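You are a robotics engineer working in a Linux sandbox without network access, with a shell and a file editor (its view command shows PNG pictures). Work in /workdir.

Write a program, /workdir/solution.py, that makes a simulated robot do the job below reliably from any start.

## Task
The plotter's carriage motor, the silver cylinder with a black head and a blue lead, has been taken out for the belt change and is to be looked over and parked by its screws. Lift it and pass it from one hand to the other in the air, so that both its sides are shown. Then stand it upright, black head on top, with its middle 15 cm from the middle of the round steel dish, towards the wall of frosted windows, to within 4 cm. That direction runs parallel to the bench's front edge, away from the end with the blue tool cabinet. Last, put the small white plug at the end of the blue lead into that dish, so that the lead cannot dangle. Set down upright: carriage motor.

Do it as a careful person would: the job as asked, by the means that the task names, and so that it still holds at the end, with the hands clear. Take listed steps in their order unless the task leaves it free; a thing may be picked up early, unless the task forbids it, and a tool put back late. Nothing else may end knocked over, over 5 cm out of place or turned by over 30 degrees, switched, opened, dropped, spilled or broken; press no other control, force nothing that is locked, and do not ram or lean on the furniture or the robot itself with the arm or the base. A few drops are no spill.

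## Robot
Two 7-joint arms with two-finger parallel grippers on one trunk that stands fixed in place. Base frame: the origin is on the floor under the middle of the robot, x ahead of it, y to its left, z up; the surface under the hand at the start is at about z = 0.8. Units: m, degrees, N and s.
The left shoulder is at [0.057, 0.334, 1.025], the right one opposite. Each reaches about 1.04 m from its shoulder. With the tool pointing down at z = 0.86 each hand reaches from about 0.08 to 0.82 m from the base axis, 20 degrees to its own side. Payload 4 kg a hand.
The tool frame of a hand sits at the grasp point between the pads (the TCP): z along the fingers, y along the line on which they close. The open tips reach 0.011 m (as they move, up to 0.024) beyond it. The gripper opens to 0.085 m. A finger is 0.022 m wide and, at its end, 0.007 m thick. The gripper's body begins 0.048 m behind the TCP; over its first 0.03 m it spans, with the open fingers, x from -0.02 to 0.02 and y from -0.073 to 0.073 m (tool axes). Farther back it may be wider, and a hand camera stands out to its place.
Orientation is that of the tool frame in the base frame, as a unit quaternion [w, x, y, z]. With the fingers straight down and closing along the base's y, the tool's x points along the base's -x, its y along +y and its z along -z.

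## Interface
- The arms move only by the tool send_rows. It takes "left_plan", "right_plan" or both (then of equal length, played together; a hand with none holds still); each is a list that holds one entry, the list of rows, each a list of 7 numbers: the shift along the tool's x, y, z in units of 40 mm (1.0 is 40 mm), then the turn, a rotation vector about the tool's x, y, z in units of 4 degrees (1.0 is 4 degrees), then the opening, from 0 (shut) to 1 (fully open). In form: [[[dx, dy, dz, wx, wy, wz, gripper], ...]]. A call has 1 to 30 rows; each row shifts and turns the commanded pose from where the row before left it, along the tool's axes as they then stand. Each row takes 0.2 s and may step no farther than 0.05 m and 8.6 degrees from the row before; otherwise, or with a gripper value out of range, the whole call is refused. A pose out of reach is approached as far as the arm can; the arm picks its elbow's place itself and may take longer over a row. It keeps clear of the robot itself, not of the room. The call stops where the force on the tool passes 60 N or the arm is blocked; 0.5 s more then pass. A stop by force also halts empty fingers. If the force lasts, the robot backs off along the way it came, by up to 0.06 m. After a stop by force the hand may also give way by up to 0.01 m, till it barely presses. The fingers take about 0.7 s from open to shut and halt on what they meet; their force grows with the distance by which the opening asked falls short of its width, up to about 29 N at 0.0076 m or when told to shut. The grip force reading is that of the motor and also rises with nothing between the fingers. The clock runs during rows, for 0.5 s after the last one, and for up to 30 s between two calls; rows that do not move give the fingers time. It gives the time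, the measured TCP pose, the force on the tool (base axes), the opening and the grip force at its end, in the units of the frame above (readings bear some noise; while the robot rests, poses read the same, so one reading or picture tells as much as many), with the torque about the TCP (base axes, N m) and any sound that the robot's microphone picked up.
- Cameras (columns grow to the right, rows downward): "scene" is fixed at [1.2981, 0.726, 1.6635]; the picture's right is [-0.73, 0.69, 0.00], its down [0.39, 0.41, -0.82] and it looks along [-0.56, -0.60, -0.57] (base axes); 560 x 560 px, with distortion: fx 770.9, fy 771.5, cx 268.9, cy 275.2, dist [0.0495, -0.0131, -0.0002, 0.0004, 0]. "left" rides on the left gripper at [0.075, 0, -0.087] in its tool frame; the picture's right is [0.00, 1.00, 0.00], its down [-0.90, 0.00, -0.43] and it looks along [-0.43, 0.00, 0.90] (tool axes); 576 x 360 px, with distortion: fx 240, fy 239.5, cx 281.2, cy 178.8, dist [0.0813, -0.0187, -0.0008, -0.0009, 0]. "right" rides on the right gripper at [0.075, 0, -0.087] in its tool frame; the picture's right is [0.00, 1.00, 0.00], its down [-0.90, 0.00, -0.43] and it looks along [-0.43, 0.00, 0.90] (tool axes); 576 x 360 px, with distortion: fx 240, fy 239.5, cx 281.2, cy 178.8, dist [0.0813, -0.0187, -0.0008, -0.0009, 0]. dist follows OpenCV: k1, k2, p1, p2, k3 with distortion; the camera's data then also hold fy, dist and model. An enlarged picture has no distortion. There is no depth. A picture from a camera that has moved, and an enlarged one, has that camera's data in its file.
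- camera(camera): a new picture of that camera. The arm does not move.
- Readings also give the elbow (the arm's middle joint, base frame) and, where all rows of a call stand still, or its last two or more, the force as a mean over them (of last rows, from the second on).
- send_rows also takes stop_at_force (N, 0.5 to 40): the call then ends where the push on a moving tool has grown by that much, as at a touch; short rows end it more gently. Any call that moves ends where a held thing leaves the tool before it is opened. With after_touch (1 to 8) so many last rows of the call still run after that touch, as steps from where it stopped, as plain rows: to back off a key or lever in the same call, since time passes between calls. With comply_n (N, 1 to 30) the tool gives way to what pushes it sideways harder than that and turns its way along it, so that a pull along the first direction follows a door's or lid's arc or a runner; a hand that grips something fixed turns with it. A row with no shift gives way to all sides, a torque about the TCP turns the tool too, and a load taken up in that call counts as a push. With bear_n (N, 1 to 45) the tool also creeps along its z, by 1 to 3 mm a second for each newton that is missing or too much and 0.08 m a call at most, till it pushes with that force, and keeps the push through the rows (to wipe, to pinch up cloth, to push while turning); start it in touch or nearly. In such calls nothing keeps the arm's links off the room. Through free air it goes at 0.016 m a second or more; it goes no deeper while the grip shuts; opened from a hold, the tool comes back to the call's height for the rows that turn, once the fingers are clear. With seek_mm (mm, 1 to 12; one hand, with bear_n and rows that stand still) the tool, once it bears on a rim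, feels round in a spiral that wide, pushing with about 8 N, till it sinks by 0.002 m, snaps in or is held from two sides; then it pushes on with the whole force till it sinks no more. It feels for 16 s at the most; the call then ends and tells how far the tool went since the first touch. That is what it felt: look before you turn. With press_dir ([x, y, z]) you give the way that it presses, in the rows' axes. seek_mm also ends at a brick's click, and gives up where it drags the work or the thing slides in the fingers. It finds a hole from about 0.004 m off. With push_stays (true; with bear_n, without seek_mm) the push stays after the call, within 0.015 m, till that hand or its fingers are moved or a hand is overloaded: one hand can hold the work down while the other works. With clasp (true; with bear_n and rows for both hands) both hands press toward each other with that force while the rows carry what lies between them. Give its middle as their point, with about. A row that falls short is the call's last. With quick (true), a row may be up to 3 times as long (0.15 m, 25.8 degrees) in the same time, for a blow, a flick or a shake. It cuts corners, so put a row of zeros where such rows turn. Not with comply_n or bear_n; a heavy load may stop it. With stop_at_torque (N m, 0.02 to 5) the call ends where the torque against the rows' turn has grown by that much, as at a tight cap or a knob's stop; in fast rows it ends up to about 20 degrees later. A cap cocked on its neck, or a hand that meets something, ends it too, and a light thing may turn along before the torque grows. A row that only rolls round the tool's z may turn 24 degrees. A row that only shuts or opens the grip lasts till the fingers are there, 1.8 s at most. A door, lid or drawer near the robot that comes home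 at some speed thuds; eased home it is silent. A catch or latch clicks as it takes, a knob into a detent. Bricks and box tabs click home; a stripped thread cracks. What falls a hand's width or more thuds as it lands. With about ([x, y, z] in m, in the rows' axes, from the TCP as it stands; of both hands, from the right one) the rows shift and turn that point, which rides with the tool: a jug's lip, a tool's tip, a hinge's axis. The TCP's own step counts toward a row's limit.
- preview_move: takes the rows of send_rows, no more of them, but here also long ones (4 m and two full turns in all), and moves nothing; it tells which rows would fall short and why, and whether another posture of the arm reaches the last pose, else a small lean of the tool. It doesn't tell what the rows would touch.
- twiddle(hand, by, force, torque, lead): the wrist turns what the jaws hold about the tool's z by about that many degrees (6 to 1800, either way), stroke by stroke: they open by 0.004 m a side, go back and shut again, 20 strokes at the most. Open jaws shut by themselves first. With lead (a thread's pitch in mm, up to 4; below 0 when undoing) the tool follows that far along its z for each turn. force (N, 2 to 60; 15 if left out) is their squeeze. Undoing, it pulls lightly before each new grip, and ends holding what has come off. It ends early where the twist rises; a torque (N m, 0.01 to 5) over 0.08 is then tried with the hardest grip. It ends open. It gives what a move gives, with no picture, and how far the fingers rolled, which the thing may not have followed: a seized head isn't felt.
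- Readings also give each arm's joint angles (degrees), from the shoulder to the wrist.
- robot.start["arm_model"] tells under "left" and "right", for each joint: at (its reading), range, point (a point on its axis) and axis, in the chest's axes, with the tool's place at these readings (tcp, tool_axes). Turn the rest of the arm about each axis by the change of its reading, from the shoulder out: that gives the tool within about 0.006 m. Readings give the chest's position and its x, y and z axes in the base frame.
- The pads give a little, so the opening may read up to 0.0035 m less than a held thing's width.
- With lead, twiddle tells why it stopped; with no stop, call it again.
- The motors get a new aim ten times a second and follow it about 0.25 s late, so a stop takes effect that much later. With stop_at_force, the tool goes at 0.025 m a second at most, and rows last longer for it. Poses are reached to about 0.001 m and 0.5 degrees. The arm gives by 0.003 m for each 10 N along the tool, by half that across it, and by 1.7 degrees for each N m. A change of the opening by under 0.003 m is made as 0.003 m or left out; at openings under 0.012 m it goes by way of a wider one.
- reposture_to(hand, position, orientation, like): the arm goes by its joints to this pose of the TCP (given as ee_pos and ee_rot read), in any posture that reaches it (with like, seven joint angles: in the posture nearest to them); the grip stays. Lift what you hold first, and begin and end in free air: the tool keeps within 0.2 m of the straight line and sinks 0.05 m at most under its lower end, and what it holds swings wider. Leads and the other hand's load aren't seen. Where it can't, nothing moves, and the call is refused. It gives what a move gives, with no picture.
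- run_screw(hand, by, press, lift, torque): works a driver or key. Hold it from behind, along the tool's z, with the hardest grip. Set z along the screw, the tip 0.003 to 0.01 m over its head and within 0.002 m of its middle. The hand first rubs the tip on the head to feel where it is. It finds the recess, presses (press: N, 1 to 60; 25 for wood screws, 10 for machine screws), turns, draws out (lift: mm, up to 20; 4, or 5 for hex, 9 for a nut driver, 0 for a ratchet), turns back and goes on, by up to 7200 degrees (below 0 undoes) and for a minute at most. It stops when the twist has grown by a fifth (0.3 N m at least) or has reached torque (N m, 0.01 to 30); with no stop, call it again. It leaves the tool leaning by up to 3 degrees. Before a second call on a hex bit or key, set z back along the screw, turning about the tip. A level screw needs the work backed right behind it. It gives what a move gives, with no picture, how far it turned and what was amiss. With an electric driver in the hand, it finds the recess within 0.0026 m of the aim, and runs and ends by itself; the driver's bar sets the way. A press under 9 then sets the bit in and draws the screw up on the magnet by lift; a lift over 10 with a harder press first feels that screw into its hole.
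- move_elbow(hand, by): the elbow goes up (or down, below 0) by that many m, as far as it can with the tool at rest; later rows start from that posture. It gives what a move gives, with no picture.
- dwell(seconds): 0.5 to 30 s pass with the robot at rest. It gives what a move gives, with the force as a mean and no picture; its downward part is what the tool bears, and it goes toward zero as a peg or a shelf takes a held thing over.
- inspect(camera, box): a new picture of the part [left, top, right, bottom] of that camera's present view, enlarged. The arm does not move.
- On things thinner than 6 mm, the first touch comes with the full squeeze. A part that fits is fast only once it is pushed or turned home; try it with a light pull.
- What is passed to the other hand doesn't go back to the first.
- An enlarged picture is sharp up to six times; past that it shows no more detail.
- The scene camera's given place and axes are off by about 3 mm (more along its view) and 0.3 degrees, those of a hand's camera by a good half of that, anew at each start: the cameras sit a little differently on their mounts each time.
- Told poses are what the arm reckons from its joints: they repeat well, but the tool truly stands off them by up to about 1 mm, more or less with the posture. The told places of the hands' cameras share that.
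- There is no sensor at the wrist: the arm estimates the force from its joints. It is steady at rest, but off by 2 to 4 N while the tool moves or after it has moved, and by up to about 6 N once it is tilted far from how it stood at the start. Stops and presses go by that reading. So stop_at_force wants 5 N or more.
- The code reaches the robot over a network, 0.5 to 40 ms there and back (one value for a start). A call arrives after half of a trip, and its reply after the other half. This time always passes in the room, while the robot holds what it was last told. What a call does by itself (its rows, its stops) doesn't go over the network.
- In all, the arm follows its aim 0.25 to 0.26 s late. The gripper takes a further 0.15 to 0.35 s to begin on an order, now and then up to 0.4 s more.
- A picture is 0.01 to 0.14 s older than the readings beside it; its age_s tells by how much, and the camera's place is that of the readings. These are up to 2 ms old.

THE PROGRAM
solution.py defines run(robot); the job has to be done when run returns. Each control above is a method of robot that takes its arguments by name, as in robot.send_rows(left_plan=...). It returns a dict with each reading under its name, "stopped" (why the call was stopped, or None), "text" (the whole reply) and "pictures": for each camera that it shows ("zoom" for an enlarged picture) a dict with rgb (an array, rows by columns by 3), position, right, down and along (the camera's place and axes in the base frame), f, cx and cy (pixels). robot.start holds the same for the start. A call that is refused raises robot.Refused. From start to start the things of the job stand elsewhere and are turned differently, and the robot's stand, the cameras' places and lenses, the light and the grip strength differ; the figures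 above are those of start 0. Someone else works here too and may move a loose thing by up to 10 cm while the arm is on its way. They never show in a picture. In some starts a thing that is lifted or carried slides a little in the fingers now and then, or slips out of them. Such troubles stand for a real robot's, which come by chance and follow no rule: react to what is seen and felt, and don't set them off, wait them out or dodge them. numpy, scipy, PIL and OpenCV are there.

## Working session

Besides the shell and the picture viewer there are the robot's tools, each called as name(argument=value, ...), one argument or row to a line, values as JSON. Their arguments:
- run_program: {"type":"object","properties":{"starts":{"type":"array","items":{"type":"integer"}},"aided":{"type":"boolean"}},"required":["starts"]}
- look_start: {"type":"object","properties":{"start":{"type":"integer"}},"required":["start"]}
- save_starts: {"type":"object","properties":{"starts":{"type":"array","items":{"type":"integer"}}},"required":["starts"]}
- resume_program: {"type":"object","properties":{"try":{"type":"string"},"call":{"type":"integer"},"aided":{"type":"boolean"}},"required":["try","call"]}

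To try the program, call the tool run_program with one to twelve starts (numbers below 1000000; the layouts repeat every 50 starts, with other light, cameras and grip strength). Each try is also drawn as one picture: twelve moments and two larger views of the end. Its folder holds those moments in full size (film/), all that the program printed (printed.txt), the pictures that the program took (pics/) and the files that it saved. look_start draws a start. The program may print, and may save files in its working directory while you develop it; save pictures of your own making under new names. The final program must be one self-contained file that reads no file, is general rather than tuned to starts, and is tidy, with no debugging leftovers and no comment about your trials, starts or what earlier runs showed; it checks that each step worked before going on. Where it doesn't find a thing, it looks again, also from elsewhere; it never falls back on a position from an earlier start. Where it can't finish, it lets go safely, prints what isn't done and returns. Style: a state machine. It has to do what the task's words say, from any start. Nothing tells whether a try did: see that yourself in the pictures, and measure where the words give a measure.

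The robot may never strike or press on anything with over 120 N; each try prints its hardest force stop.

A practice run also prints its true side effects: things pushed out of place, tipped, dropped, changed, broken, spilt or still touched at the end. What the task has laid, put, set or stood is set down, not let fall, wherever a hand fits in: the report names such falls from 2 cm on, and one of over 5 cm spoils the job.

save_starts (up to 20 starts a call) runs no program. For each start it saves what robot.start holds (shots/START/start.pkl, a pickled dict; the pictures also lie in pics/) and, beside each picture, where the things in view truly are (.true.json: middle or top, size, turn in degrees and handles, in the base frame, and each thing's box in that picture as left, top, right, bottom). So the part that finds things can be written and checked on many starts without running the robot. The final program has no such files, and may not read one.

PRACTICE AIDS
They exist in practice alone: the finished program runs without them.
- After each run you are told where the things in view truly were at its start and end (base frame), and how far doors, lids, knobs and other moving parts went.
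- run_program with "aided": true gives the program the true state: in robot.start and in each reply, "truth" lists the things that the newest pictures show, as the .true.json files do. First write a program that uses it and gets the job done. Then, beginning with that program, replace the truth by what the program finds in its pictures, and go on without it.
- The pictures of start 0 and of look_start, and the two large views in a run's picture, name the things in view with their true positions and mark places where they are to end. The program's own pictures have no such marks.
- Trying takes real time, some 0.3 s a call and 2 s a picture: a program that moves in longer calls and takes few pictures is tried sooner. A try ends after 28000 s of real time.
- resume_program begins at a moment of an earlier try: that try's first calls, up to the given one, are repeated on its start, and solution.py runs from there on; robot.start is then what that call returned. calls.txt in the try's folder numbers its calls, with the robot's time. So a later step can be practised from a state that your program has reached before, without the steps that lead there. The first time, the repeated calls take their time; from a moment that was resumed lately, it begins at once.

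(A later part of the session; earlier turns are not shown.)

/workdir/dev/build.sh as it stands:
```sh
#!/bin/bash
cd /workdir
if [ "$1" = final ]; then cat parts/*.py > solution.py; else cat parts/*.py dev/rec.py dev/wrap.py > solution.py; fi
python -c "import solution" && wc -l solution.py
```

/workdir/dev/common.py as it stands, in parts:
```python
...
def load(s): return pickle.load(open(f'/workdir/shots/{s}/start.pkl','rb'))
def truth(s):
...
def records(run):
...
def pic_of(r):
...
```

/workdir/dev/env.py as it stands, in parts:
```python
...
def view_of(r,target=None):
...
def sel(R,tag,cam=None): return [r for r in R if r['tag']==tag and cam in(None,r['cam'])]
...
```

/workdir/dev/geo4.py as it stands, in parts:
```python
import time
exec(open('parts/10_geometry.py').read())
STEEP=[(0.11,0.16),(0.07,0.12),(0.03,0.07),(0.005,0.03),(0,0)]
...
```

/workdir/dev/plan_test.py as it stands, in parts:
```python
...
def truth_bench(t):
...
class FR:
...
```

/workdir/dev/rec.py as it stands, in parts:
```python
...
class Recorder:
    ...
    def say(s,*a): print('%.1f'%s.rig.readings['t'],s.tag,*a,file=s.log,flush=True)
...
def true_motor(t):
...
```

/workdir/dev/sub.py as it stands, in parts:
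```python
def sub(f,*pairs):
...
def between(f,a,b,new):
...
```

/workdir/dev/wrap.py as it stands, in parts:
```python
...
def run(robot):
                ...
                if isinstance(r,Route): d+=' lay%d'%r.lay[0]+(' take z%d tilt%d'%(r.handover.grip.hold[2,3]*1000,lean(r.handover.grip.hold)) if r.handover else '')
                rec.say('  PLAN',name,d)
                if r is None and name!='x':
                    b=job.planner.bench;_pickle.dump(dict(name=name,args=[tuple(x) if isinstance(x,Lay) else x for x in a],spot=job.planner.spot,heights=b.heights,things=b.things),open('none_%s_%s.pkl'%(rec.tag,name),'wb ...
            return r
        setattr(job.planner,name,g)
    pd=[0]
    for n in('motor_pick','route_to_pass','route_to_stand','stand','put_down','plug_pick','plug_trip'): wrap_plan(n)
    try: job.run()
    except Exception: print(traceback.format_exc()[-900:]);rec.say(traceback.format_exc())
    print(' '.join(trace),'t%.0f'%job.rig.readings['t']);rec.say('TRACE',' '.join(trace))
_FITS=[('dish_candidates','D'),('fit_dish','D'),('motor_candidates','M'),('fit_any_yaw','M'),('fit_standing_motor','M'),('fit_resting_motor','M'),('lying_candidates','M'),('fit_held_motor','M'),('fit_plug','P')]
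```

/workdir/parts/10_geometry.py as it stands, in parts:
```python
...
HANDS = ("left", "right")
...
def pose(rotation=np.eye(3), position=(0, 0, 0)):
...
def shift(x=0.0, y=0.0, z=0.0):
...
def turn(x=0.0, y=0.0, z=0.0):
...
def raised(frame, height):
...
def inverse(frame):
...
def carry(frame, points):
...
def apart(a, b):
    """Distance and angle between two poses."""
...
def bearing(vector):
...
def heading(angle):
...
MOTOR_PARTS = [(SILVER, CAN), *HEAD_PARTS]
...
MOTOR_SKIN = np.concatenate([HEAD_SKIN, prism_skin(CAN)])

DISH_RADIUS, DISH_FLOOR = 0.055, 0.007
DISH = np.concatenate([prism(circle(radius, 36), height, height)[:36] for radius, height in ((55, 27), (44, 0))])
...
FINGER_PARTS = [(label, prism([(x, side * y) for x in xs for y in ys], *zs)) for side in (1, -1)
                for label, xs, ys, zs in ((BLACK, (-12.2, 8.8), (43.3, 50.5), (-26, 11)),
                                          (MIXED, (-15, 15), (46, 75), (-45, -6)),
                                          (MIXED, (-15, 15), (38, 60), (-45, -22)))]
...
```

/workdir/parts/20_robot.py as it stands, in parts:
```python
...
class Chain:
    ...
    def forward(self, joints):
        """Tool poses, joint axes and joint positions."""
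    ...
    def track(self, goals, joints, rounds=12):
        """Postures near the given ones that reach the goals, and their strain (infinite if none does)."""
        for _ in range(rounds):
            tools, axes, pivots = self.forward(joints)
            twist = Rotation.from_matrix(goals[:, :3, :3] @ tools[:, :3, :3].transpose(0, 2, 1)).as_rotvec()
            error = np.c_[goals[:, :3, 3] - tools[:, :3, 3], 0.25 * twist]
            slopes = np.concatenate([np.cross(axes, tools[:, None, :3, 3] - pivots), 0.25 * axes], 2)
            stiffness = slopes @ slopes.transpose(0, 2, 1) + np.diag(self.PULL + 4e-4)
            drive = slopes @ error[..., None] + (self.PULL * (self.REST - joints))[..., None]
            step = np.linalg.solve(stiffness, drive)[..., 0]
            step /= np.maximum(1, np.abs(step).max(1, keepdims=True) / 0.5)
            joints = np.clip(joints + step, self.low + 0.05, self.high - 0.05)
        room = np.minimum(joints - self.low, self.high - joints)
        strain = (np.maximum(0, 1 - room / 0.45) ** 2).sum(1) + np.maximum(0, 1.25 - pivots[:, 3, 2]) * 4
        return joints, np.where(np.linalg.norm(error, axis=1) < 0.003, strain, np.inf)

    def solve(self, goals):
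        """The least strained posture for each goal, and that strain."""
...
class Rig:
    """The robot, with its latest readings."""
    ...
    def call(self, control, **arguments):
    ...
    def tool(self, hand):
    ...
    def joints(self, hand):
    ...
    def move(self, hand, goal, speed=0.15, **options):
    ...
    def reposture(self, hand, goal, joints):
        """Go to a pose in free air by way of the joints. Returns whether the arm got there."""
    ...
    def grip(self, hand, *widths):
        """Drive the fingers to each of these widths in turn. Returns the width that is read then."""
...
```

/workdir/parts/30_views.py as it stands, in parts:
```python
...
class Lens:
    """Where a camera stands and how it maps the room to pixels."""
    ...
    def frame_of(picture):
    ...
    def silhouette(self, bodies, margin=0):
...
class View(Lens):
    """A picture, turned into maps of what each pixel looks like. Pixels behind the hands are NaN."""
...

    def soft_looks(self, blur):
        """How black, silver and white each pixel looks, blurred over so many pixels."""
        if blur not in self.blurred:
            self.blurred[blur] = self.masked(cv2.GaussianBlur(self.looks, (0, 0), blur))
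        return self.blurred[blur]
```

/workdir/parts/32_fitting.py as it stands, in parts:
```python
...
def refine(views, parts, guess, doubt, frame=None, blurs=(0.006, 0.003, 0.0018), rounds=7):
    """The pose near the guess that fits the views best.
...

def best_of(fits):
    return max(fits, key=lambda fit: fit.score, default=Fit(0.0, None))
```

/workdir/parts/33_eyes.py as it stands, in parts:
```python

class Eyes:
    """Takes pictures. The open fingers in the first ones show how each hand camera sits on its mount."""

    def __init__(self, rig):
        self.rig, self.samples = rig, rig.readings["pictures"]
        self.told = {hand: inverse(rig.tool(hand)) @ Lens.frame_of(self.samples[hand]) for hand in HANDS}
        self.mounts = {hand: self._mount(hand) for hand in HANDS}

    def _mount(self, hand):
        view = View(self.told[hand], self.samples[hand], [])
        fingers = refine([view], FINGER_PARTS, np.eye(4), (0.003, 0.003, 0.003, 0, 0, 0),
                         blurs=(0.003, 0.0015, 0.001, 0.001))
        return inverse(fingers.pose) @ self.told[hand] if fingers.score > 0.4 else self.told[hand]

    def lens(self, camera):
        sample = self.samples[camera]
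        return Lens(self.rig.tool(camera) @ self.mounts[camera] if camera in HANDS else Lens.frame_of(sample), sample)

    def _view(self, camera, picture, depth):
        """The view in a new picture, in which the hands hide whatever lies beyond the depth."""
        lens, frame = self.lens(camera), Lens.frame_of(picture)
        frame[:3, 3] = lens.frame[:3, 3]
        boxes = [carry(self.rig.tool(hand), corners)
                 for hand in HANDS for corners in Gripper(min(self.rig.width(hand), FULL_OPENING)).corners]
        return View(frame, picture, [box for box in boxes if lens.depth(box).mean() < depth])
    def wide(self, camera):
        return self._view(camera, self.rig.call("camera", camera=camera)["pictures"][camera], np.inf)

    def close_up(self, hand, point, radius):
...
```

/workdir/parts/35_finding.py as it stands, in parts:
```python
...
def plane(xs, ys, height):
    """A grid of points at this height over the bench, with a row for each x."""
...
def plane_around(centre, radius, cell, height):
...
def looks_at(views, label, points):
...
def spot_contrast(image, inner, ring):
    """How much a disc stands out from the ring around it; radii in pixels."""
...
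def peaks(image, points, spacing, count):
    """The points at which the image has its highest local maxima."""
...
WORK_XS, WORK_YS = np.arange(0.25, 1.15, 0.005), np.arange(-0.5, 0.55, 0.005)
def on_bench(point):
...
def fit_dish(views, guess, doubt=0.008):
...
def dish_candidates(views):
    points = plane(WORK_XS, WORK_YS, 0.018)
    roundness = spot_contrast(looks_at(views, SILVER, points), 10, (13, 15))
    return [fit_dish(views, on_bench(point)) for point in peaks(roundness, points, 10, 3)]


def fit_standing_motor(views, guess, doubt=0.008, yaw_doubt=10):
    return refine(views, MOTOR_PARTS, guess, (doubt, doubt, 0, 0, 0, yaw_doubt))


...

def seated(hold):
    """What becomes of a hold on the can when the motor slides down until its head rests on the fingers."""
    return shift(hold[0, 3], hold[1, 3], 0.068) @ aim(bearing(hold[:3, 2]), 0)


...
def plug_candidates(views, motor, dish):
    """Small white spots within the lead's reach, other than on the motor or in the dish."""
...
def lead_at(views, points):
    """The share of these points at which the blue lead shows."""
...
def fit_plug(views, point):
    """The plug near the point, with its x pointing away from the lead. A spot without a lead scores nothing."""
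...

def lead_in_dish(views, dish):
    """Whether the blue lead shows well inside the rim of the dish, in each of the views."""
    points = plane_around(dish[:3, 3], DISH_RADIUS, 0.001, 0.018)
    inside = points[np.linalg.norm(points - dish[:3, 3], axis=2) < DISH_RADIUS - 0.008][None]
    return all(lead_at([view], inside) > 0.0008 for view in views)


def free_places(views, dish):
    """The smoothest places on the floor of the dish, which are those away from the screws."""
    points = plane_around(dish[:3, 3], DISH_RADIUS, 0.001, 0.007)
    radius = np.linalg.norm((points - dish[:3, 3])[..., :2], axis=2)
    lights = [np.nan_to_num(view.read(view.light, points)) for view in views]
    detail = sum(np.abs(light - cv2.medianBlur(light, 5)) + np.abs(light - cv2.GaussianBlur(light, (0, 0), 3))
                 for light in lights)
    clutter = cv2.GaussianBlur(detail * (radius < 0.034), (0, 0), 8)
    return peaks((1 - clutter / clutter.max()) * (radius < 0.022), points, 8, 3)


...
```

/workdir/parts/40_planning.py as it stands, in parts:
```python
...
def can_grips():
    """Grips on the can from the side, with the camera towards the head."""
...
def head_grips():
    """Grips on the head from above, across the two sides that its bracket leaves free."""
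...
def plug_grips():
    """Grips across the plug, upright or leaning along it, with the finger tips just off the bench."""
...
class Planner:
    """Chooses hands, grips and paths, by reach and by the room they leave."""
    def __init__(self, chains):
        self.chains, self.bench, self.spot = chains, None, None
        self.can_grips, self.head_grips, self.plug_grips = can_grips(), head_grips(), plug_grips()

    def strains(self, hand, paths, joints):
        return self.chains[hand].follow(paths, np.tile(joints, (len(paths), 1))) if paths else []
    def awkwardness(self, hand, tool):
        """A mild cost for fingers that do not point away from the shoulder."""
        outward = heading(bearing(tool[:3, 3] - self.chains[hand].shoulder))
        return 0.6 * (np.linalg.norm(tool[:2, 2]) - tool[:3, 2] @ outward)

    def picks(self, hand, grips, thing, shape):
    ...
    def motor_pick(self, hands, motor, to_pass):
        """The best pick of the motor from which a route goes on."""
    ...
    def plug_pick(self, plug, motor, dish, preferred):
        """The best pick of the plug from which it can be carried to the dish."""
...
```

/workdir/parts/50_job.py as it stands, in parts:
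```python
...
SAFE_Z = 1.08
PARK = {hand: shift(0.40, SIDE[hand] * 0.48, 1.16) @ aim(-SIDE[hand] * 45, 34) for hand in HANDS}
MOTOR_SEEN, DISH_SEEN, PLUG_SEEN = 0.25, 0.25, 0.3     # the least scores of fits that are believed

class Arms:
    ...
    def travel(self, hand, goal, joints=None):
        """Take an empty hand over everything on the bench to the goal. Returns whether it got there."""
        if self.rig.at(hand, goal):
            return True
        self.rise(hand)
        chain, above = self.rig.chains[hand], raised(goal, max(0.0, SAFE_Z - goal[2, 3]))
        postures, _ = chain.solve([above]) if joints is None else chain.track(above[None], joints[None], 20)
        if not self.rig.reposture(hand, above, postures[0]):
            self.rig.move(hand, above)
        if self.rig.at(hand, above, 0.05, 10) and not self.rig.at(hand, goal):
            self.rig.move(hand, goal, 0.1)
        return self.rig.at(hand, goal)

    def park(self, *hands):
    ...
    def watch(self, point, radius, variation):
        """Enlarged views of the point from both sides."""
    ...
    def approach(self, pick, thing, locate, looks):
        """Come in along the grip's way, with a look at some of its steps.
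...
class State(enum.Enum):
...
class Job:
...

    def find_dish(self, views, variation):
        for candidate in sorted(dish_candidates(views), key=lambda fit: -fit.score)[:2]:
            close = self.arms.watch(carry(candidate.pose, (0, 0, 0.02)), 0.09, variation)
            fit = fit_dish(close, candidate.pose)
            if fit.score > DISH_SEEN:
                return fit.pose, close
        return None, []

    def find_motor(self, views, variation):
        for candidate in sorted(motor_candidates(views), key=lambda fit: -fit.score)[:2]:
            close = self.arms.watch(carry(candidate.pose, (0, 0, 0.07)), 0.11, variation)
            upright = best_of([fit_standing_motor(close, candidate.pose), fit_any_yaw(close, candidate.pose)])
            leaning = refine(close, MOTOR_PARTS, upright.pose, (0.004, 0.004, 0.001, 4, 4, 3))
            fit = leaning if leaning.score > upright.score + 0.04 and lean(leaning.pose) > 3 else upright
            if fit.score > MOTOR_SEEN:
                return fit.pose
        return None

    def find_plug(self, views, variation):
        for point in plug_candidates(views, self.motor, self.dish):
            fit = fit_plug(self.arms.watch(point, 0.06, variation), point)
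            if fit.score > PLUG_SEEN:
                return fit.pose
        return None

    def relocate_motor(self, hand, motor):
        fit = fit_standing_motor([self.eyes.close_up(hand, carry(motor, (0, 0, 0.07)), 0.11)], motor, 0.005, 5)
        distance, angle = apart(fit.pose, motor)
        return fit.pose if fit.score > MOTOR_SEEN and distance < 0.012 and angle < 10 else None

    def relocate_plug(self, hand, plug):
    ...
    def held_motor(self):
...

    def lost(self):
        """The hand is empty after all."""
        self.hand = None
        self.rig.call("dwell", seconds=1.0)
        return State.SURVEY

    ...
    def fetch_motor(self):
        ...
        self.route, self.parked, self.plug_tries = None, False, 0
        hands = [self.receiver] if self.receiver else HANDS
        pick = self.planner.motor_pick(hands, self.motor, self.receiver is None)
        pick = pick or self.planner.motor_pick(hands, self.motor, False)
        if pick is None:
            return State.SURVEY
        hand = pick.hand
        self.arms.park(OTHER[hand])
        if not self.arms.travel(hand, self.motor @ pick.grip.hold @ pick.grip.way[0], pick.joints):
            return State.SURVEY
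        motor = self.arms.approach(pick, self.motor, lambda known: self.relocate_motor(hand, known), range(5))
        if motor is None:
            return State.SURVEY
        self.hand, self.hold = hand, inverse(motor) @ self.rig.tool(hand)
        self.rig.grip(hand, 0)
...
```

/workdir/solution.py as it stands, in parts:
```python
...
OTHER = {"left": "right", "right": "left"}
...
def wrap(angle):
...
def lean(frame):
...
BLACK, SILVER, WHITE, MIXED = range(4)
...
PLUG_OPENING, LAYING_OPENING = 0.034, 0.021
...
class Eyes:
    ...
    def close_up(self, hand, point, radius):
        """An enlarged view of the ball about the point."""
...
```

```bash
cd /workdir/dev && cat > e4.py <<'EOF'
from plan_test import *
for s,run,tag in((14,'012_start14','survey2'),(21,'012_start21','survey2')):
    R=sel(records(run),tag);t=R[-1]['truth']
    rig=Rig(FR(load(s)));pl=Planner(rig.chains);pl.bench,D=truth_bench(truth(s));M=true_motor(t);pl.bench.things['motor']=carry(M,MOTOR_SKIN)
    P=on_bench(t['motor lead plug']['centre'])@turn(z=-109 if s==14 else -72)
    p=pl.plug_pick(P,M,D,'left' if s==14 else 'right');c=rig.chains[p.hand]
    goal=P@p.grip.hold@p.grip.way[0];above=raised(goal,SAFE_Z-goal[2,3]);j1=c.track(above[None],p.joints[None],20)[0][0]
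    cur=raised(R[-1]['tools'][p.hand],0);j0=c.solve([cur])[0][0]
    print(p.hand,np.degrees(j0),np.degrees(j1),cur[:3,3],above[:3,3],apart(cur,above))
    print(c.forward(np.linspace(j0,j1,7))[0][:,:3,3]*100)
EOF
python e4.py; grep -n -B3 -A3 "reposture" ../runs/012_start14/calls.txt | sed -n 1,5p; grep -h REFUSED ../runs/01[12]*/log.txt | cut -c1-100
```

```text
right [-14.5  28.   -7.5  74.5 140.4 -69.8 -94.2] [  18.8   64.8  -14.     4.9    1.8  111.5 -131.8] [ 0.6 -0.2  1.1] [ 0.7 -0.   1.1] (np.float64(0.20025311904887189), np.float64(175.51391226623522))
[[ 63.8 -22.7 110. ]
 [ 83.6 -19.6 123.4]
 [ 94.5 -25.1 133.6]
 [ 97.7 -32.  131.3]
 [ 94.3 -30.8 118.4]
 [ 83.7 -19.1 105.4]
 [ 66.8  -5.4 101.3]]
left [-11.9  12.9 -18.3  97.3 -29.1  37.7  51.5] [   7.6   61.6   -1.2    5.8  154.   -96.8 -122.9] [0.6 0.2 1.1] [0.8 0.1 1.1] (np.float64(0.1881013767673773), np.float64(35.78111384345454))
[[ 60.5  18.4 110. ]
 [ 78.3  27.4 120.8]
 [ 87.9  26.4 137. ]
 [ 88.   15.6 146. ]
 [ 83.3   3.6 140.4]
 [ 79.2   0.4 123.7]
 [ 76.6   9.3 107.9]]
1:1 5.5 s reposture_to
2:2 9.3 s reposture_to
3-3 9.4 s camera
4-4 9.5 s camera
5-5 9.6 s camera
162.9 fetch_plug1 REFUSED reposture_to it found no way there; nothing moved
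167.6 fetch_plug1 REFUSED reposture_to it found no way there; nothing moved
214.3 fetch_plug2 REFUSED reposture_to it found no way there; nothing moved
171.8 fetch_plug1 REFUSED reposture_to it found no way there; nothing moved
164.1 fetch_plug1 REFUSED reposture_to it found no way there; nothing moved
401.4 fetch_plug2 REFUSED reposture_to it found no way there; nothing moved
```

```bash
cd /workdir/dev && cat sub.py && cat > e5.py <<'EOF'
from env import *
for run in sorted(glob.glob('../runs/01[12]_*')):
    run=run.split('/')[-1];R=records(run);line=run
    for h in HANDS:
        rs=[r for r in R if r['cam']==h][:4];told=inverse(rs[0]['tools'][h])@Lens.frame_of(pic_of(rs[0]))
        V=[View(told,pic_of(r),[]) for r in rs]
        F=lambda V:refine(V,FINGER_PARTS,np.eye(4),(0.003,0.003,0.003,0,0,0),blurs=(0.003,0.0015,0.001,0.001))
        f=F(V);line+=' | %.2f %s sd%s'%(f.score,f.pose[:3,3]*1000,np.std([F([v]).pose[:3,3]*1000 for v in V],0))
    print(line)
EOF
python e5.py
```

```text
def sub(f,*pairs):
    f='/workdir/'+f;s=open(f).read()
    for a,b in pairs:
        assert s.count(a)==1,(f,a,s.count(a))
        s=s.replace(a,b)
    open(f,'w').write(s)
def between(f,a,b,new):
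    f='/workdir/'+f;s=open(f).read();i=s.index(a);j=s.index(b,i) if b else len(s)
    open(f,'w').write(s[:i]+new+s[j:])
011_start12 | 0.62 [0.8 0.7 0.5] sd[0.2 0.1 0.3] | 0.63 [ 0.8 -0.4  1.6] sd[0.2 0.1 0.2]
011_start2 | 0.57 [-0.2 -2.2  0. ] sd[0.2 0.2 0.6] | 0.58 [-1.2 -0.1 -0.6] sd[0.  0.1 0.3]
011_start4 | 0.69 [ 2.1 -1.   0. ] sd[0.1 0.  0.3] | 0.67 [ 1.9 -0.3 -1.5] sd[0.3 0.1 0.3]
011_start8 | 0.69 [-0.5 -3.4  1.3] sd[0.1 0.1 0.2] | 0.69 [-1.9 -1.4 -1.2] sd[0.2 0.1 0.4]
012_start13 | 0.55 [ 0.4  2.1 -0.3] sd[0.3 0.1 0.4] | 0.62 [-0.4  0.3  3.5] sd[1.9 1.2 2.9]
012_start14 | 0.55 [-0.9  0.8 -0.1] sd[0.2 0.2 0.3] | 0.61 [ 0.1  0.7 -0.6] sd[1.6 1.  2.2]
012_start16 | 0.59 [ 1.9 -0.2 -2.1] sd[0.2 0.1 0.3] | 0.56 [ 0.1 -1.4 -3.4] sd[0.2 0.2 0.1]
012_start17 | 0.65 [1.  1.9 2. ] sd[0.2 0.1 0.3] | 0.61 [-1.9 -0.8 -0.1] sd[0.4 0.3 0.5]
012_start18 | 0.63 [-1.4 -0.5  2.3] sd[0.1 0.1 0.6] | 0.65 [ 1.6 -0.2 -0.2] sd[1.6 0.8 1.9]
012_start19 | 0.63 [-1.3 -1.   0.2] sd[0.1 0.1 0.2] | 0.64 [-1.6  0.2  0.4] sd[0.1 0.2 0.3]
012_start20 | 0.65 [ 0.2 -0.9 -2.1] sd[0.1 0.1 0.3] | 0.69 [1.5 0.3 1.7] sd[0.2 0.1 0.1]
012_start21 | 0.64 [-1.3 -1.1 -1. ] sd[1.7 1.  2.3] | 0.68 [ 0.7  1.4 -3.3] sd[0.2 0.1 0.3]
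```

```bash
cd /workdir/dev && cat > p1.py <<'EOF'
from sub import *
between('parts/33_eyes.py','class Eyes:','    def lens(','''class Eyes:
    """Takes pictures. The open fingers in the first ones show how each hand camera sits on its mount."""

    def __init__(self, rig):
        self.rig, self.samples = rig, rig.readings["pictures"]
        self.told = {hand: inverse(rig.tool(hand)) @ Lens.frame_of(self.samples[hand]) for hand in HANDS}
        self.mounts = dict(self.told)
        self.finger_views = {hand: [View(self.told[hand], self.samples[hand], [])] for hand in HANDS}

    def _calibrate(self, hand, picture):
        self.finger_views[hand].append(View(self.told[hand], picture, []))
        fingers = refine(self.finger_views[hand], FINGER_PARTS, np.eye(4), (0.003, 0.003, 0.003, 0, 0, 0),
                         blurs=(0.003, 0.0015, 0.001, 0.001))
        if fingers.score > 0.4 and np.linalg.norm(fingers.pose[:3, 3]) < 0.008:
            self.mounts[hand] = inverse(fingers.pose) @ self.told[hand]

''')
sub('parts/33_eyes.py',('''        return self._view(camera, self.rig.call("camera", camera=camera)["pictures"][camera], np.inf)
''','''        picture = self.rig.call("camera", camera=camera)["pictures"][camera]
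        if camera in HANDS and self.rig.openings[camera] == 1 and len(self.finger_views[camera]) < 4:
            self._calibrate(camera, picture)
        return self._view(camera, picture, np.inf)
'''))
sub('parts/30_views.py',('''    def soft_looks(''','''    def hide(self, bodies):
        """Disregard the pixels that show these bodies."""
        self.hidden |= self.silhouette(bodies, margin=2)
        for image in (self.light, self.bare, self.blue, *self.blurred.values()):
            image[self.hidden] = np.nan
        return self

    def soft_looks('''))
sub('parts/20_robot.py',('''        return joints, np.where(np.linalg.norm(error, axis=1) < 0.003, strain, np.inf)
''','''        miss = np.maximum(0, np.linalg.norm(error, axis=1) / 0.003 - 1)
        return joints, np.where(miss < 2, strain + 2 * miss, np.inf)
'''))
between('parts/35_finding.py','def lead_in_dish','def free_places','''def lead_in_dish(views, dish):
    """Whether the blue lead shows within the rim of the dish, in each of the views."""
    points = plane_around(dish[:3, 3], DISH_RADIUS, 0.001, DISH_RIM)
    inside = points[np.linalg.norm((points - dish[:3, 3])[..., :2], axis=2) < DISH_RADIUS - 0.004][None]
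    return all(lead_at([view], inside) > 0.0005 for view in views)


''')
sub('parts/10_geometry.py',('DISH_RADIUS, DISH_FLOOR = 0.055, 0.007','DISH_RADIUS, DISH_FLOOR, DISH_RIM = 0.055, 0.007, 0.027'))
sub('parts/50_job.py',('''        chain, above = self.rig.chains[hand], raised(goal, max(0.0, SAFE_Z - goal[2, 3]))
        postures, _ = chain.solve([above]) if joints is None else chain.track(above[None], joints[None], 20)
        if not self.rig.reposture(hand, above, postures[0]):
            self.rig.move(hand, above)
''','''        chain, backs = self.rig.chains[hand], np.array([0, 0.05, 0.1, 0.15])
        inward = heading(bearing(chain.shoulder - goal[:3, 3]))
        stops = np.array([shift(*back * inward) @ raised(goal, max(0.0, SAFE_Z - goal[2, 3])) for back in backs])
        postures, strains = chain.solve(stops) if joints is None else chain.track(stops, np.tile(joints, (4, 1)), 20)
        best = np.argmin(strains + 5 * backs)
        above = stops[best]
        if not self.rig.reposture(hand, above, postures[best]):
            self.rig.move(hand, above)
'''),
('''        for point in plug_candidates(views, self.motor, self.dish):
            fit = fit_plug(self.arms.watch(point, 0.06, variation), point)
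''','''        motor = [carry(self.motor, corners) for _, corners in MOTOR_PARTS]
        for point in plug_candidates([view.hide(motor) for view in views], self.motor, self.dish):
            fit = best_of(fit_plug([view.hide(motor)], point) for view in self.arms.watch(point, 0.06, variation))
'''))
EOF
python p1.py && cat > e6.py <<'EOF'
from env import *
for run in sorted(glob.glob('../runs/01[12]_*')):
    run=run.split('/')[-1];R=records(run)
    for tag in sorted({r['tag'] for r in R if r['tag'].startswith('survey')},key=lambda t:int(t[6:])):
        rs=sel(R,tag)
        if len(rs)<13: continue
        t=rs[-1]['truth'];M=true_motor(t);D=on_bench(t['steel parts dish']['centre']);P=np.array(t['motor lead plug']['centre']);bodies=[carry(M,c) for _,c in MOTOR_PARTS]
        dv=[view_of(r) for r in rs[7:9]]
        pts=plane_around(D[:3,3],DISH_RADIUS,0.001,DISH_RIM);ins=pts[np.linalg.norm((pts-D[:3,3])[...,:2],axis=2)<DISH_RADIUS-0.004][None]
        line='%s %s in%d lead %s '%(run[4:],tag,np.linalg.norm((P-D[:3,3])[:2])<0.05,np.array([lead_at([v],ins) for v in dv])*1000)
        C=plug_candidates([view_of(r).hide(bodies) for r in rs[:7]],M,D);line+='cand %s |'%[int(np.linalg.norm(c-P)*1000) for c in C]
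        for k in range(11,len(rs),2):
            V=[view_of(r).hide(bodies) for r in rs[k:k+2]]
            # looked-at point: meet of the two axes
            v=V[0];d=v.frame[:3,:3]@np.r_[(np.array(v.shape[::-1])/2-v.centre)/v.focal,1];pt=v.frame[:3,3]+d*(0.808-v.frame[2,3])/d[2]
            fs=[fit_plug([v],pt) for v in V];line+=' '+'/'.join('%.2f(%d)'%(f.score,np.linalg.norm(f.pose[:2,3]-P[:2])*1000) if f.score else '0' for f in fs)
        print(line)
EOF
python e6.py
```

```text
start12 survey2 in0 lead [0. 0.] cand [5, 161, 366, 434] | 0.59(3)/0.42(8)
start2 survey2 in0 lead [0. 0.] cand [5, 182, 411, 261] | 0.59(3)/0.40(1)
start4 survey2 in0 lead [0. 0.] cand [2, 255, 117, 381] | 0.65(1)/0.44(8)
start8 survey4 in0 lead [0. 0.] cand [4, 200, 270, 368] | 0.58(4)/0.41(3)
start14 survey2 in0 lead [0. 0.] cand [4, 152, 238, 432] | 0.48(4)/0.45(8)
start14 survey3 in0 lead [0. 0.] cand [4, 152, 236, 428] | 0.51(4)/0
start14 survey4 in1 lead [7.8 8.3] cand [105, 108, 392, 90] | 0/0.29(106) 0/0 0/0 0/0
start16 survey2 in0 lead [0. 0.] cand [4, 270, 320, 435] | 0.68(2)/0.46(2)
start16 survey3 in1 lead [4.6 3.1] cand [75, 239, 190, 400] | 0/0 0/0 0/0 0/0
start17 survey5 in0 lead [0. 0.] cand [2, 226, 420, 427] | 0.59(5)/0.51(0)
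start17 survey6 in1 lead [29.7 34.5] cand [124, 271, 378, 422] | 0/0 0/0 0/0 0.12(42)/0.10(41)
start18 survey2 in0 lead [0. 0.] cand [3, 277, 112, 230] | 0.64(2)/0.37(8)
start18 survey3 in1 lead [5.5 6.8] cand [93, 349, 236, 322] | 0/0 0/0 0/0 0.18(101)/0.18(98)
start19 survey2 in0 lead [0. 0.] cand [2, 242, 484, 296] | 0.58(5)/0.42(2)
start19 survey3 in1 lead [22.1 18.1] cand [133, 381, 445, 282] | 0/0 0/0 0/0 0/0
start20 survey2 in0 lead [0. 0.] cand [1, 220, 306, 276] | 0.63(0)/0.64(5)
start20 survey3 in1 lead [13.1 12.8] cand [127, 438, 445, 424] | 0/0 0/0 0/0 0/0
start21 survey2 in0 lead [0. 0.] cand [3, 217, 447, 403] | 0.60(3)/0.51(6)
start21 survey3 in1 lead [3.  4.9] cand [281, 378, 357, 236] | 0/0 0/0 0/0 0/0
start21 survey4 in1 lead [3.6 4.9] cand [126, 383, 279, 357] | 0/0 0/0 0/0 0/0
start21 survey5 in1 lead [3.8 5.2] cand [126, 279, 383, 357] | 0/0 0/0 0/0 0/0
start21 survey6 in0 lead [0. 0.] cand [6, 209, 447, 396] | 0.56(4)/0.39(4)
start21 survey7 in1 lead [4.5 8.5] cand [241, 355, 326, 199] | 0/0 0/0 0/0 0/0
```

```bash
cd /workdir/dev && cat > p2.py <<'EOF'
from sub import *
between('parts/35_finding.py','def fit_standing_motor','def seated','''def fit_resting_motor(views, guess, doubt=0.008, yaw_doubt=10, **options):
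    """The motor, shifted and turned on the bench from the guess."""
    return refine(views, MOTOR_PARTS, guess, (doubt, doubt, 0, 0, 0, yaw_doubt),
                  on_bench(carry(guess, (0, 0, 0.07))), **options)


def fit_standing_motor(views, point):
    return best_of(fit_resting_motor(views, on_bench(point) @ turn(z=turned), yaw_doubt=20)
                   for turned in range(0, 360, 45))


def lying(roll):
    """How the motor comes to rest on its side at this roll about its shaft, with its head over the origin."""
    rests = [turn(y=90 - rise) @ turn(z=roll) @ shift(z=-0.095) for rise in range(0, 30, 2)]
    rests = [raised(rest, -carry(rest, MOTOR_SKIN)[:, 2].min()) for rest in rests]
    return min(rests, key=lambda rest: carry(rest, (0, 0, 0.055))[2])


def fit_lying_motor(views, point):
    rests = [lying(roll) for roll in range(0, 360, 30)]
    rough = [fit_resting_motor(views, on_bench(point) @ turn(z=turned) @ rest, 0.014, 12, blurs=(0.007,), rounds=4)
             for rest in rests for turned in range(0, 360, 30)]
    return best_of(refine(views, MOTOR_PARTS, fit.pose, (0.004, 0.004, 0.004, 5, 5, 12),
                          fit.pose @ shift(z=0.07)) for fit in best_first(rough)[:10])


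def motor_spots(views, head_height, can_height):
    """The places that look most like the motor's black head, with its can beneath or beside it."""
    points = plane(WORK_XS, WORK_YS, head_height)
    head = spot_contrast(looks_at(views, BLACK, points), 6, (12, 15))
    can = spot_contrast(looks_at(views, SILVER, plane(WORK_XS, WORK_YS, can_height)), 4, (12, 15))
    return peaks(head + 0.5 * can, points, 10, 3)


def standing_candidates(views):
    return best_first(fit_standing_motor(views, point) for point in motor_spots(views, 0.097, 0.04))


''')
sub('parts/35_finding.py',('return [fit_dish(views, on_bench(point)) for point in peaks(roundness, points, 10, 3)]','return best_first(fit_dish(views, on_bench(point)) for point in peaks(roundness, points, 10, 3))'),
('> 0.0005 for','> 0.001 for'))
sub('parts/32_fitting.py',('''def best_of(fits):''','''def best_first(fits):
    return sorted(fits, key=lambda fit: -fit.score)


def best_of(fits):'''))
between('parts/50_job.py','    def find_dish(','    def find_plug(','''    def find_dish(self, views, variation):
        for candidate in dish_candidates(views)[:2]:
            close = self.arms.watch(carry(candidate.pose, (0, 0, 0.02)), 0.09, variation)
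            fit = fit_dish(close, candidate.pose)
            if fit.score > DISH_SEEN:
                return fit.pose, close
        return None, []

    def find_motor(self, views, variation):
        """Look for it standing and, unless it is plainly there, lying."""
        fits = []
        for candidate in standing_candidates(views)[:2]:
            close = self.arms.watch(carry(candidate.pose, (0, 0, 0.07)), 0.11, variation)
            upright = best_of([fit_resting_motor(close, candidate.pose), fit_standing_motor(close, candidate.pose[:3, 3])])
            leaning = refine(close, MOTOR_PARTS, upright.pose, (0.004, 0.004, 0.001, 4, 4, 3))
            fits.append(leaning if leaning.score > upright.score + 0.04 and lean(leaning.pose) > 3 else upright)
            if fits[-1].score > PLAINLY_SEEN:
                return fits[-1].pose
        for point in motor_spots(views, 0.035, 0.025):
            fits.append(fit_lying_motor(self.arms.watch(point, 0.14, variation), point))
            if fits[-1].score > PLAINLY_SEEN:
                break
        return best_of(fits).pose if best_of(fits).score > MOTOR_SEEN else None

''')
sub('parts/50_job.py',('MOTOR_SEEN, DISH_SEEN, PLUG_SEEN = 0.25, 0.25, 0.3     # the least scores of fits that are believed','MOTOR_SEEN, DISH_SEEN, PLUG_SEEN = 0.25, 0.25, 0.35    # the least scores of fits that are believed\nPLAINLY_SEEN = 0.38                                    # a score at which a search need not go on'),
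('fit = fit_standing_motor([self.eyes.close_up(hand','fit = fit_resting_motor([self.eyes.close_up(hand'),
('''        hands = [self.receiver] if self.receiver else HANDS
        pick = self.planner.motor_pick(hands, self.motor, self.receiver is None)
        pick = pick or self.planner.motor_pick(hands, self.motor, False)
        if pick is None:
            return State.SURVEY
        hand = pick.hand
        self.arms.park(OTHER[hand])
        if not self.arms.travel(hand, self.motor @ pick.grip.hold @ pick.grip.way[0], pick.joints):
            return State.SURVEY
        motor = self.arms.approach(pick, self.motor, lambda known: self.relocate_motor(hand, known), range(5))
        if motor is None:
            return State.SURVEY
''','''        pick = self.receiver and self.planner.motor_pick([self.receiver], self.motor, False)
        pick = pick or self.planner.motor_pick(HANDS, self.motor, True) or self.planner.motor_pick(HANDS, self.motor, False)
        motor = pick and self.reach(pick, self.motor, self.relocate_motor, range(5))
        if motor is None:
            return State.SURVEY
        hand = pick.hand
        self.receiver = hand if hand == self.receiver else None
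'''),
('''        hand = pick.hand
        self.arms.park(OTHER[hand])
        self.rig.grip(hand, PLUG_OPENING)
        if not self.arms.travel(hand, self.plug @ pick.grip.hold @ pick.grip.way[0], pick.joints):
            return State.SURVEY
        plug = self.arms.approach(pick, self.plug, lambda known: self.relocate_plug(hand, known), (0, 2))
''','''        hand = pick.hand
        self.rig.grip(hand, PLUG_OPENING)
        plug = self.reach(pick, self.plug, self.relocate_plug, (0, 2))
'''),
('''    def lost(self):''','''    def reach(self, pick, thing, relocate, looks):
        """Bring the open fingers round a thing on the bench. Returns its pose, or None if that failed."""
        self.arms.park(OTHER[pick.hand])
        if self.arms.travel(pick.hand, thing @ pick.grip.hold @ pick.grip.way[0], pick.joints):
            found = self.arms.approach(pick, thing, lambda known: relocate(pick.hand, known), looks)
            if found is not None:
                return found
        self.planner.failed.append(thing @ pick.grip.hold)
        return None

    def lost(self):'''))
sub('parts/40_planning.py',('''        self.can_grips, self.head_grips, self.plug_grips = can_grips(), head_grips(), plug_grips()
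''','''        self.can_grips, self.head_grips, self.plug_grips = can_grips(), head_grips(), plug_grips()
        self.failed = []                              # tool poses that a hand has tried in vain to reach
'''),
('''        """A mild cost for fingers that do not point away from the shoulder."""
        outward = heading(bearing(tool[:3, 3] - self.chains[hand].shoulder))
        return 0.6 * (np.linalg.norm(tool[:2, 2]) - tool[:3, 2] @ outward)
''','''        """A mild cost for fingers that do not point away from the shoulder, and a high one for what has failed."""
        outward = heading(bearing(tool[:3, 3] - self.chains[hand].shoulder))
        failures = sum(np.less(apart(tool, failed), (0.03, 14)).all() for failed in self.failed)
        return 0.6 * (np.linalg.norm(tool[:2, 2]) - tool[:3, 2] @ outward) + 1.5 * failures
'''))
sub('dev/wrap.py',("('motor_candidates','M'),('fit_any_yaw','M'),","('standing_candidates','M'),"),("('lying_candidates','M')","('fit_lying_motor','M')"),
("    try: job.run()\n","    if 'dev_hook' in G: dev_hook(job,rec)\n    try: job.run()\n"))
open('/workdir/dev/build.sh','w').write('''#!/bin/bash
cd /workdir
if [ "$1" = final ]; then cat parts/*.py > solution.py; else cat parts/*.py dev/rec.py dev/wrap.py ${1:+dev/$1.py} > solution.py; fi
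python -c "import solution" && wc -l solution.py
''')
open('/workdir/dev/drop.py','w').write('''
def dev_hook(job,rec):
    f=job.stand_motor;n=[0]
    def g():
        n[0]+=1
        if n[0]==1:
            rec.say('DEV DROP');h=job.hand;r=np.random.default_rng(int(abs(job.rig.tool(h)[0,3])*1e5))
            M=job.held_motor();c=carry(M,(0,0,.1));T=shift(*c)@turn(*r.uniform(-14,14,2),0)@shift(*-c)@job.rig.tool(h)
            job.rig.move(h,T,0.1);job.rig.grip(h,0.066)
        return f()
    job.stand_motor=g
''')
EOF
python p2.py && ./build.sh drop
```

```text
1506 solution.py
```

run_program(
  starts=[13,22,23,24],
  aided=true,
)

```text
start 13: the program ran to its end; ended at 177 s after 93 calls; force stops 0; side effects: motor tipped; motor was dropped, not set down; picture: runs/013_start13/film.png
truly, at the start (base frame, m): carriage motor middle [0.677, 0.002, 0.859], turned -2.0 degrees; service bench top [0.72, -0.03, 0.8], turned -90.0 degrees; motor lead plug middle [0.749, 0.075, 0.806], turned 90.0 degrees; steel parts dish middle [0.58, -0.18, 0.813], turned -90.0 degrees; rear mount screw middle [0.653, 0.019, 0.908], turned -2.0 degrees; left mount screw middle [0.644, -0.017, 0.908], turned -2.0 degrees; motor pulley middle [0.666, -0.012, 0.92], turned to -0.0 degrees (shut 0.0, open 360.0); tension spring middle [0.692, 0.04, 0.912], turned -2.0 degrees; right mount screw middle [0.684, -0.006, 0.908], turned -2.0 degrees; cover screw middle [0.57, -0.183, 0.807], turned -135.0 degrees; cover screw middle [0.589, -0.158, 0.807], turned -130.0 degrees; cover screw middle [0.59, -0.199, 0.807], turned 100.0 degrees; motor lead middle [0.717, 0.022, 0.803]; sponge middle [0.735, 0.25, 0.816]; middle bench drawer middle [0.56, -0.03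, 0.691], slid to 0.0 (shut 0.0, open 0.33)
truly, at the end (base frame, m): carriage motor middle [0.606, 0.078, 0.829], turned -23.0 degrees; service bench top [0.72, -0.03, 0.8], turned -90.0 degrees; motor lead plug middle [0.55, 0.165, 0.806], turned 145.0 degrees; steel parts dish middle [0.58, -0.18, 0.813], turned -90.0 degrees; star screwdriver middle [0.534, -0.45, 0.813], turned -90.0 degrees; felt oiler middle [0.678, -0.505, 0.807], turned -87.0 degrees
truly, parts that move: motor pulley turns from 0 (shut) to 360 (open) degrees: -0 at the start, -0 to -0 on the way, -0 at the end; middle bench drawer slides from 0 (shut) to 330 (open) mm: 0 at the start, 0 to 0 on the way, 0 at the end; volts dial turns from 0 (shut) to 240 (open) degrees: 0 at the start, 0 to 0 on the way, 0 at the end; tester power switch turns from -12 (shut) to 12 (open) degrees: -12 at the start, -12 to -12 on the way, -12 at the end
Not done: standing the motor beside the dish
Not done: putting the plug into the dish
s fm cm pm sm sm f t177

start 22: the program ran to its end; ended at 174 s after 93 calls; force stops 0; side effects: motor tipped; dish was pushed out of place; picture: runs/013_start22/film.png
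truly, at the start (base frame, m): carriage motor middle [0.759, -0.023, 0.859], turned 161.0 degrees; service bench top [0.72, 0.02, 0.8], turned -90.0 degrees; motor lead plug middle [0.937, 0.08, 0.806], turned -19.0 degrees; steel parts dish middle [0.58, -0.13, 0.813], turned -90.0 degrees; cover screw middle [0.57, -0.133, 0.807], turned -135.0 degrees; cover screw middle [0.59, -0.149, 0.807], turned 100.0 degrees; cover screw middle [0.589, -0.108, 0.807], turned -130.0 degrees; star screwdriver middle [0.534, -0.4, 0.813], turned -90.0 degrees; tension spring middle [0.733, -0.055, 0.912], turned 161.0 degrees; foam swab middle [0.695, -0.292, 0.806], turned -87.0 degrees; right mount screw middle [0.753, -0.014, 0.908], turned 161.0 degrees; rear mount screw middle [0.776, -0.047, 0.908], turned 161.0 degrees; motor pulley middle [0.773, -0.013, 0.92], turned to -0.0 degrees (shut 0.0, open 360.0)
truly, at the end (base frame, m): carriage motor middle [0.53, -0.125, 0.837], turned 175.0 degrees; service bench top [0.72, 0.02, 0.8], turned -90.0 degrees; motor lead plug middle [0.788, -0.027, 0.807], turned -121.0 degrees; steel parts dish middle [0.627, -0.19, 0.813], turned -75.0 degrees; star screwdriver middle [0.534, -0.4, 0.813], turned -90.0 degrees
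truly, parts that move: motor pulley turns from 0 (shut) to 360 (open) degrees: -0 at the start, -0 to -0 on the way, 0 at the end; volts dial turns from 0 (shut) to 240 (open) degrees: 0 at the start, 0 to 0 on the way, 0 at the end; middle bench drawer slides from 0 (shut) to 330 (open) mm: 0 at the start, 0 to 0 on the way, 0 at the end
Not done: standing the motor beside the dish
Not done: putting the plug into the dish
s fm cm pm sm sm f t174

start 23: the program ran to its end; ended at 171 s after 92 calls; force stops 0; side effects: motor tipped; motor was dropped, not set down; picture: runs/013_start23/film.png
truly, at the start (base frame, m): carriage motor middle [0.583, 0.15, 0.859], turned 108.0 degrees; service bench top [0.67, 0.02, 0.8], turned -90.0 degrees; motor lead plug middle [0.772, 0.068, 0.806], turned -72.0 degrees; steel parts dish middle [0.53, -0.13, 0.813], turned -90.0 degrees; tension spring middle [0.542, 0.151, 0.912], turned 108.0 degrees; right mount screw middle [0.588, 0.16, 0.908], turned 108.0 degrees; rear mount screw middle [0.575, 0.122, 0.908], turned 108.0 degrees; motor pulley middle [0.6, 0.145, 0.92], turned to -0.0 degrees (shut 0.0, open 360.0); left mount screw middle [0.612, 0.126, 0.908], turned 108.0 degrees; cover screw middle [0.52, -0.133, 0.807], turned -135.0 degrees; cover screw middle [0.539, -0.108, 0.807], turned -130.0 degrees; cover screw middle [0.54, -0.149, 0.807], turned 100.0 degrees; sponge middle [0.685, 0.3, 0.816]; foam swab middle [0.645, -0.292, 0.806], turned -87.0 degrees; star screwdriver middle [0.484, -0.4, 0.813], turned -90.0 degrees; motor lead middle [0.652, 0.052, 0.803]
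truly, at the end (base frame, m): carriage motor middle [0.472, -0.066, 0.829], turned 164.0 degrees; service bench top [0.67, 0.02, 0.8], turned -90.0 degrees; motor lead plug middle [0.757, -0.034, 0.806], turned -127.0 degrees; steel parts dish middle [0.541, -0.179, 0.813], turned -82.0 degrees; star screwdriver middle [0.484, -0.4, 0.813], turned -90.0 degrees; felt oiler middle [0.628, -0.455, 0.807], turned -87.0 degrees
truly, parts that move: motor pulley turns from 0 (shut) to 360 (open) degrees: -0 at the start, -0 to -0 on the way, -0 at the end; volts dial turns from 0 (shut) to 240 (open) degrees: 0 at the start, 0 to 0 on the way, 0 at the end; tester power switch turns from -12 (shut) to 12 (open) degrees: -12 at the start, -12 to -12 on the way, -12 at the end; middle bench drawer slides from 0 (shut) to 330 (open) mm: 0 at the start, 0 to 0 on the way, 0 at the end
Not done: standing the motor beside the dish
Not done: putting the plug into the dish
s fm cm pm sm sm f t170

start 24: the program ran to its end; ended at 171 s after 93 calls; force stops 0; side effects: motor tipped; motor was dropped, not set down; picture: runs/013_start24/film.png
truly, at the start (base frame, m): carriage motor middle [0.582, 0.145, 0.859], turned 95.0 degrees; service bench top [0.67, 0.02, 0.8], turned -90.0 degrees; motor lead plug middle [0.749, 0.024, 0.806], turned -85.0 degrees; steel parts dish middle [0.53, -0.13, 0.813], turned -90.0 degrees; tension spring middle [0.542, 0.155, 0.912], turned 95.0 degrees; right mount screw middle [0.589, 0.153, 0.908], turned 95.0 degrees; motor pulley middle [0.597, 0.136, 0.92], turned to -0.0 degrees (shut 0.0, open 360.0); rear mount screw middle [0.568, 0.119, 0.908], turned 95.0 degrees; left mount screw middle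 [0.605, 0.115, 0.908], turned 95.0 degrees; cover screw middle [0.52, -0.133, 0.807], turned -135.0 degrees; cover screw middle [0.54, -0.149, 0.807], turned 100.0 degrees; cover screw middle [0.539, -0.108, 0.807], turned -130.0 degrees; sponge middle [0.685, 0.3, 0.816]; motor lead middle [0.628, 0.034, 0.803]; star screwdriver middle [0.484, -0.4, 0.813], turned -90.0 degrees; foam swab middle [0.645, -0.292, 0.806], turned -87.0 degrees
truly, at the end (base frame, m): carriage motor middle [0.547, 0.169, 0.837], turned 17.0 degrees; service bench top [0.67, 0.02, 0.8], turned -90.0 degrees; motor lead plug middle [0.438, 0.202, 0.808], turned -39.0 degrees; steel parts dish middle [0.53, -0.13, 0.813], turned -90.0 degrees; star screwdriver middle [0.484, -0.4, 0.813], turned -90.0 degrees; felt oiler middle [0.628, -0.455, 0.807], turned -87.0 degrees; tension spring middle [0.572, 0.232, 0.838], turned 17.0 degrees
truly, parts that move: motor pulley turns from 0 (shut) to 360 (open) degrees: -0 at the start, -0 to 0.2 on the way, 0.2 at the end; middle bench drawer slides from 0 (shut) to 330 (open) mm: 0 at the start, 0 to 0 on the way, 0 at the end; volts dial turns from 0 (shut) to 240 (open) degrees: 0 at the start, 0 to 0 on the way, 0 at the end; tester power switch turns from -12 (shut) to 12 (open) degrees: -12 at the start, -12 to -12 on the way, -12 at the end
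Not done: standing the motor beside the dish
Not done: putting the plug into the dish
s fm cm pm sm sm f t171
```

```bash
cd /workdir/dev && ls ../runs | tr '\n' ' '; cat > e7.py <<'EOF'
from env import *
for run in sorted(glob.glob('../runs/%s*'%sys.argv[1])):
    run=run.split('/')[-1]
    try: R=records(run)
    except Exception: continue
    line=run;last=None
    for r in R:
        if 'carriage motor' not in r.get('fresh',['carriage motor']) or 'carriage motor' not in r['truth']: continue
        try: M=true_motor(r['truth'])
        except Exception: continue
        hs=[h for h in HANDS if 0.04<r['widths'][h]<0.062]
        if not hs or M[2,3]<0.803: continue
        H=inverse(M)@r['tools'][hs[0]];z=round(H[2,3]*1000)
        key=(r['tag'],hs[0])
        if last is None or key!=last[0] or abs(z-last[1])>2: line+=' %s%s:%s%d'%(r['tag'][0],r['tag'][-1] if r['tag'][-1].isdigit() else '',hs[0][0].upper(),z);last=(key,z)
    print(line)
EOF
python e7.py 00; python e7.py 01
```

```text
003_start0 004_start8 005_start8 006_start4 007_start0 007_start1 007_start15 007_start4 007_start7 007_start9 008_start0 008_start1 009_start1 009_start10 009_start11 009_start15 009_start2 009_start3 009_start5 009_start6 009_start7 009_start9 010_start2 010_start4 011_start12 011_start2 011_start4 011_start8 012_start13 012_start14 012_start16 012_start17 012_start18 012_start19 012_start20 012_start21 013_start13 013_start22 013_start23 013_start24 008_start0 h:L69 t0:L68 t2:L68 t4:L68 b:L68 g:R101 h:R101
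008_start1 h:R36 t0:R35 t2:R35 t4:R35 b:L99 g:L99 h:L99
009_start1 h0:R36 h1:R36 h2:R36 h:R35 t0:R36 t2:R36 t4:R36 b:L97 g:L97 h:L97
009_start10 h0:R38 h1:R39 h2:R39 h:R39 t0:R39 t2:R39 t4:R39 b:L99 g:L98 h:L98
009_start11 h0:R37 h1:R36 h2:R36 h:R36 t0:R35 t2:R35 t4:R35 b:L98 g:L98 h:L98
009_start15 h0:L69 h1:L68 h2:L69 h:L68 t0:L69 t2:L69 t4:L69 b:L69 g:R100 h:R100
009_start2 h0:L39 h1:L38 h2:L38 h:L39 t0:L39 t2:L39 t4:L39 b:L39 g:R98 h:R99
009_start3 h0:R44 h1:R44 h2:R44 h:R45 t0:R44 t2:R44 t4:R44 b:L98 g:L98 h:L98
009_start5 h0:L39 h1:L39 h2:L39 h:L39 t0:L39 t2:L39 t4:L39 b:L39 g:R97 h:R98
009_start6 h0:R69 h1:R69 h2:R69 h:R70 t0:R70 t2:R70 t4:R70 b:R70
009_start7 h0:L39 h1:L38 h2:L38 h:L38 t0:L38 t2:L38 t4:L38 b:L38 g:R97 h:R97
009_start9 h0:R36 h1:R36 h2:R36 h:R35 t0:R35 t2:R35 t4:R35 b:L98 g:L99 h:L98
010_start2 c1:R47 p1:R70 c2:R70
010_start4 c1:R69
011_start12 c1:L39 p1:L39 s1:R100
011_start2 c1:L39 p1:L42 s1:R99
011_start4 c1:R39 p1:R39 s1:L99
011_start8 c1:L51 p1:L55 c2:L55 p2:L55 c3:L55 p3:L62 c4:L62 s1:L61 c5:R64 s2:R70 c6:R38 p4:R43 s3:L100
012_start13
012_start14 c1:R47 p1:R47 s1:L102
012_start16 c1:R40 p1:R39 s1:L99
012_start17 c1:R35 s1:R35 c2:R68 s2:R68 c3:R68 s3:R68 c4:R39 p1:R47 s4:L98
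012_start18 c1:L35 p1:L34 s1:R101
012_start19 c1:L47 p1:L47 s1:R99
012_start20 c1:L36 p1:L36 s1:R98
012_start21 c1:L38 p1:L39 s1:R100 c2:R39 s2:R40
013_start13 c1:R35 p1:R34
013_start22 c1:R39 p1:R39
013_start23 c1:R48 p1:R48
013_start24 c1:R38 p1:R39
```

```bash
cd /workdir/dev && sed -i 's/job.rig.grip(h,0.066)/job.rig.grip(h,0.066);job.rig.grip(h,0)/' drop.py && ./build.sh drop
```

```text
1506 solution.py
```

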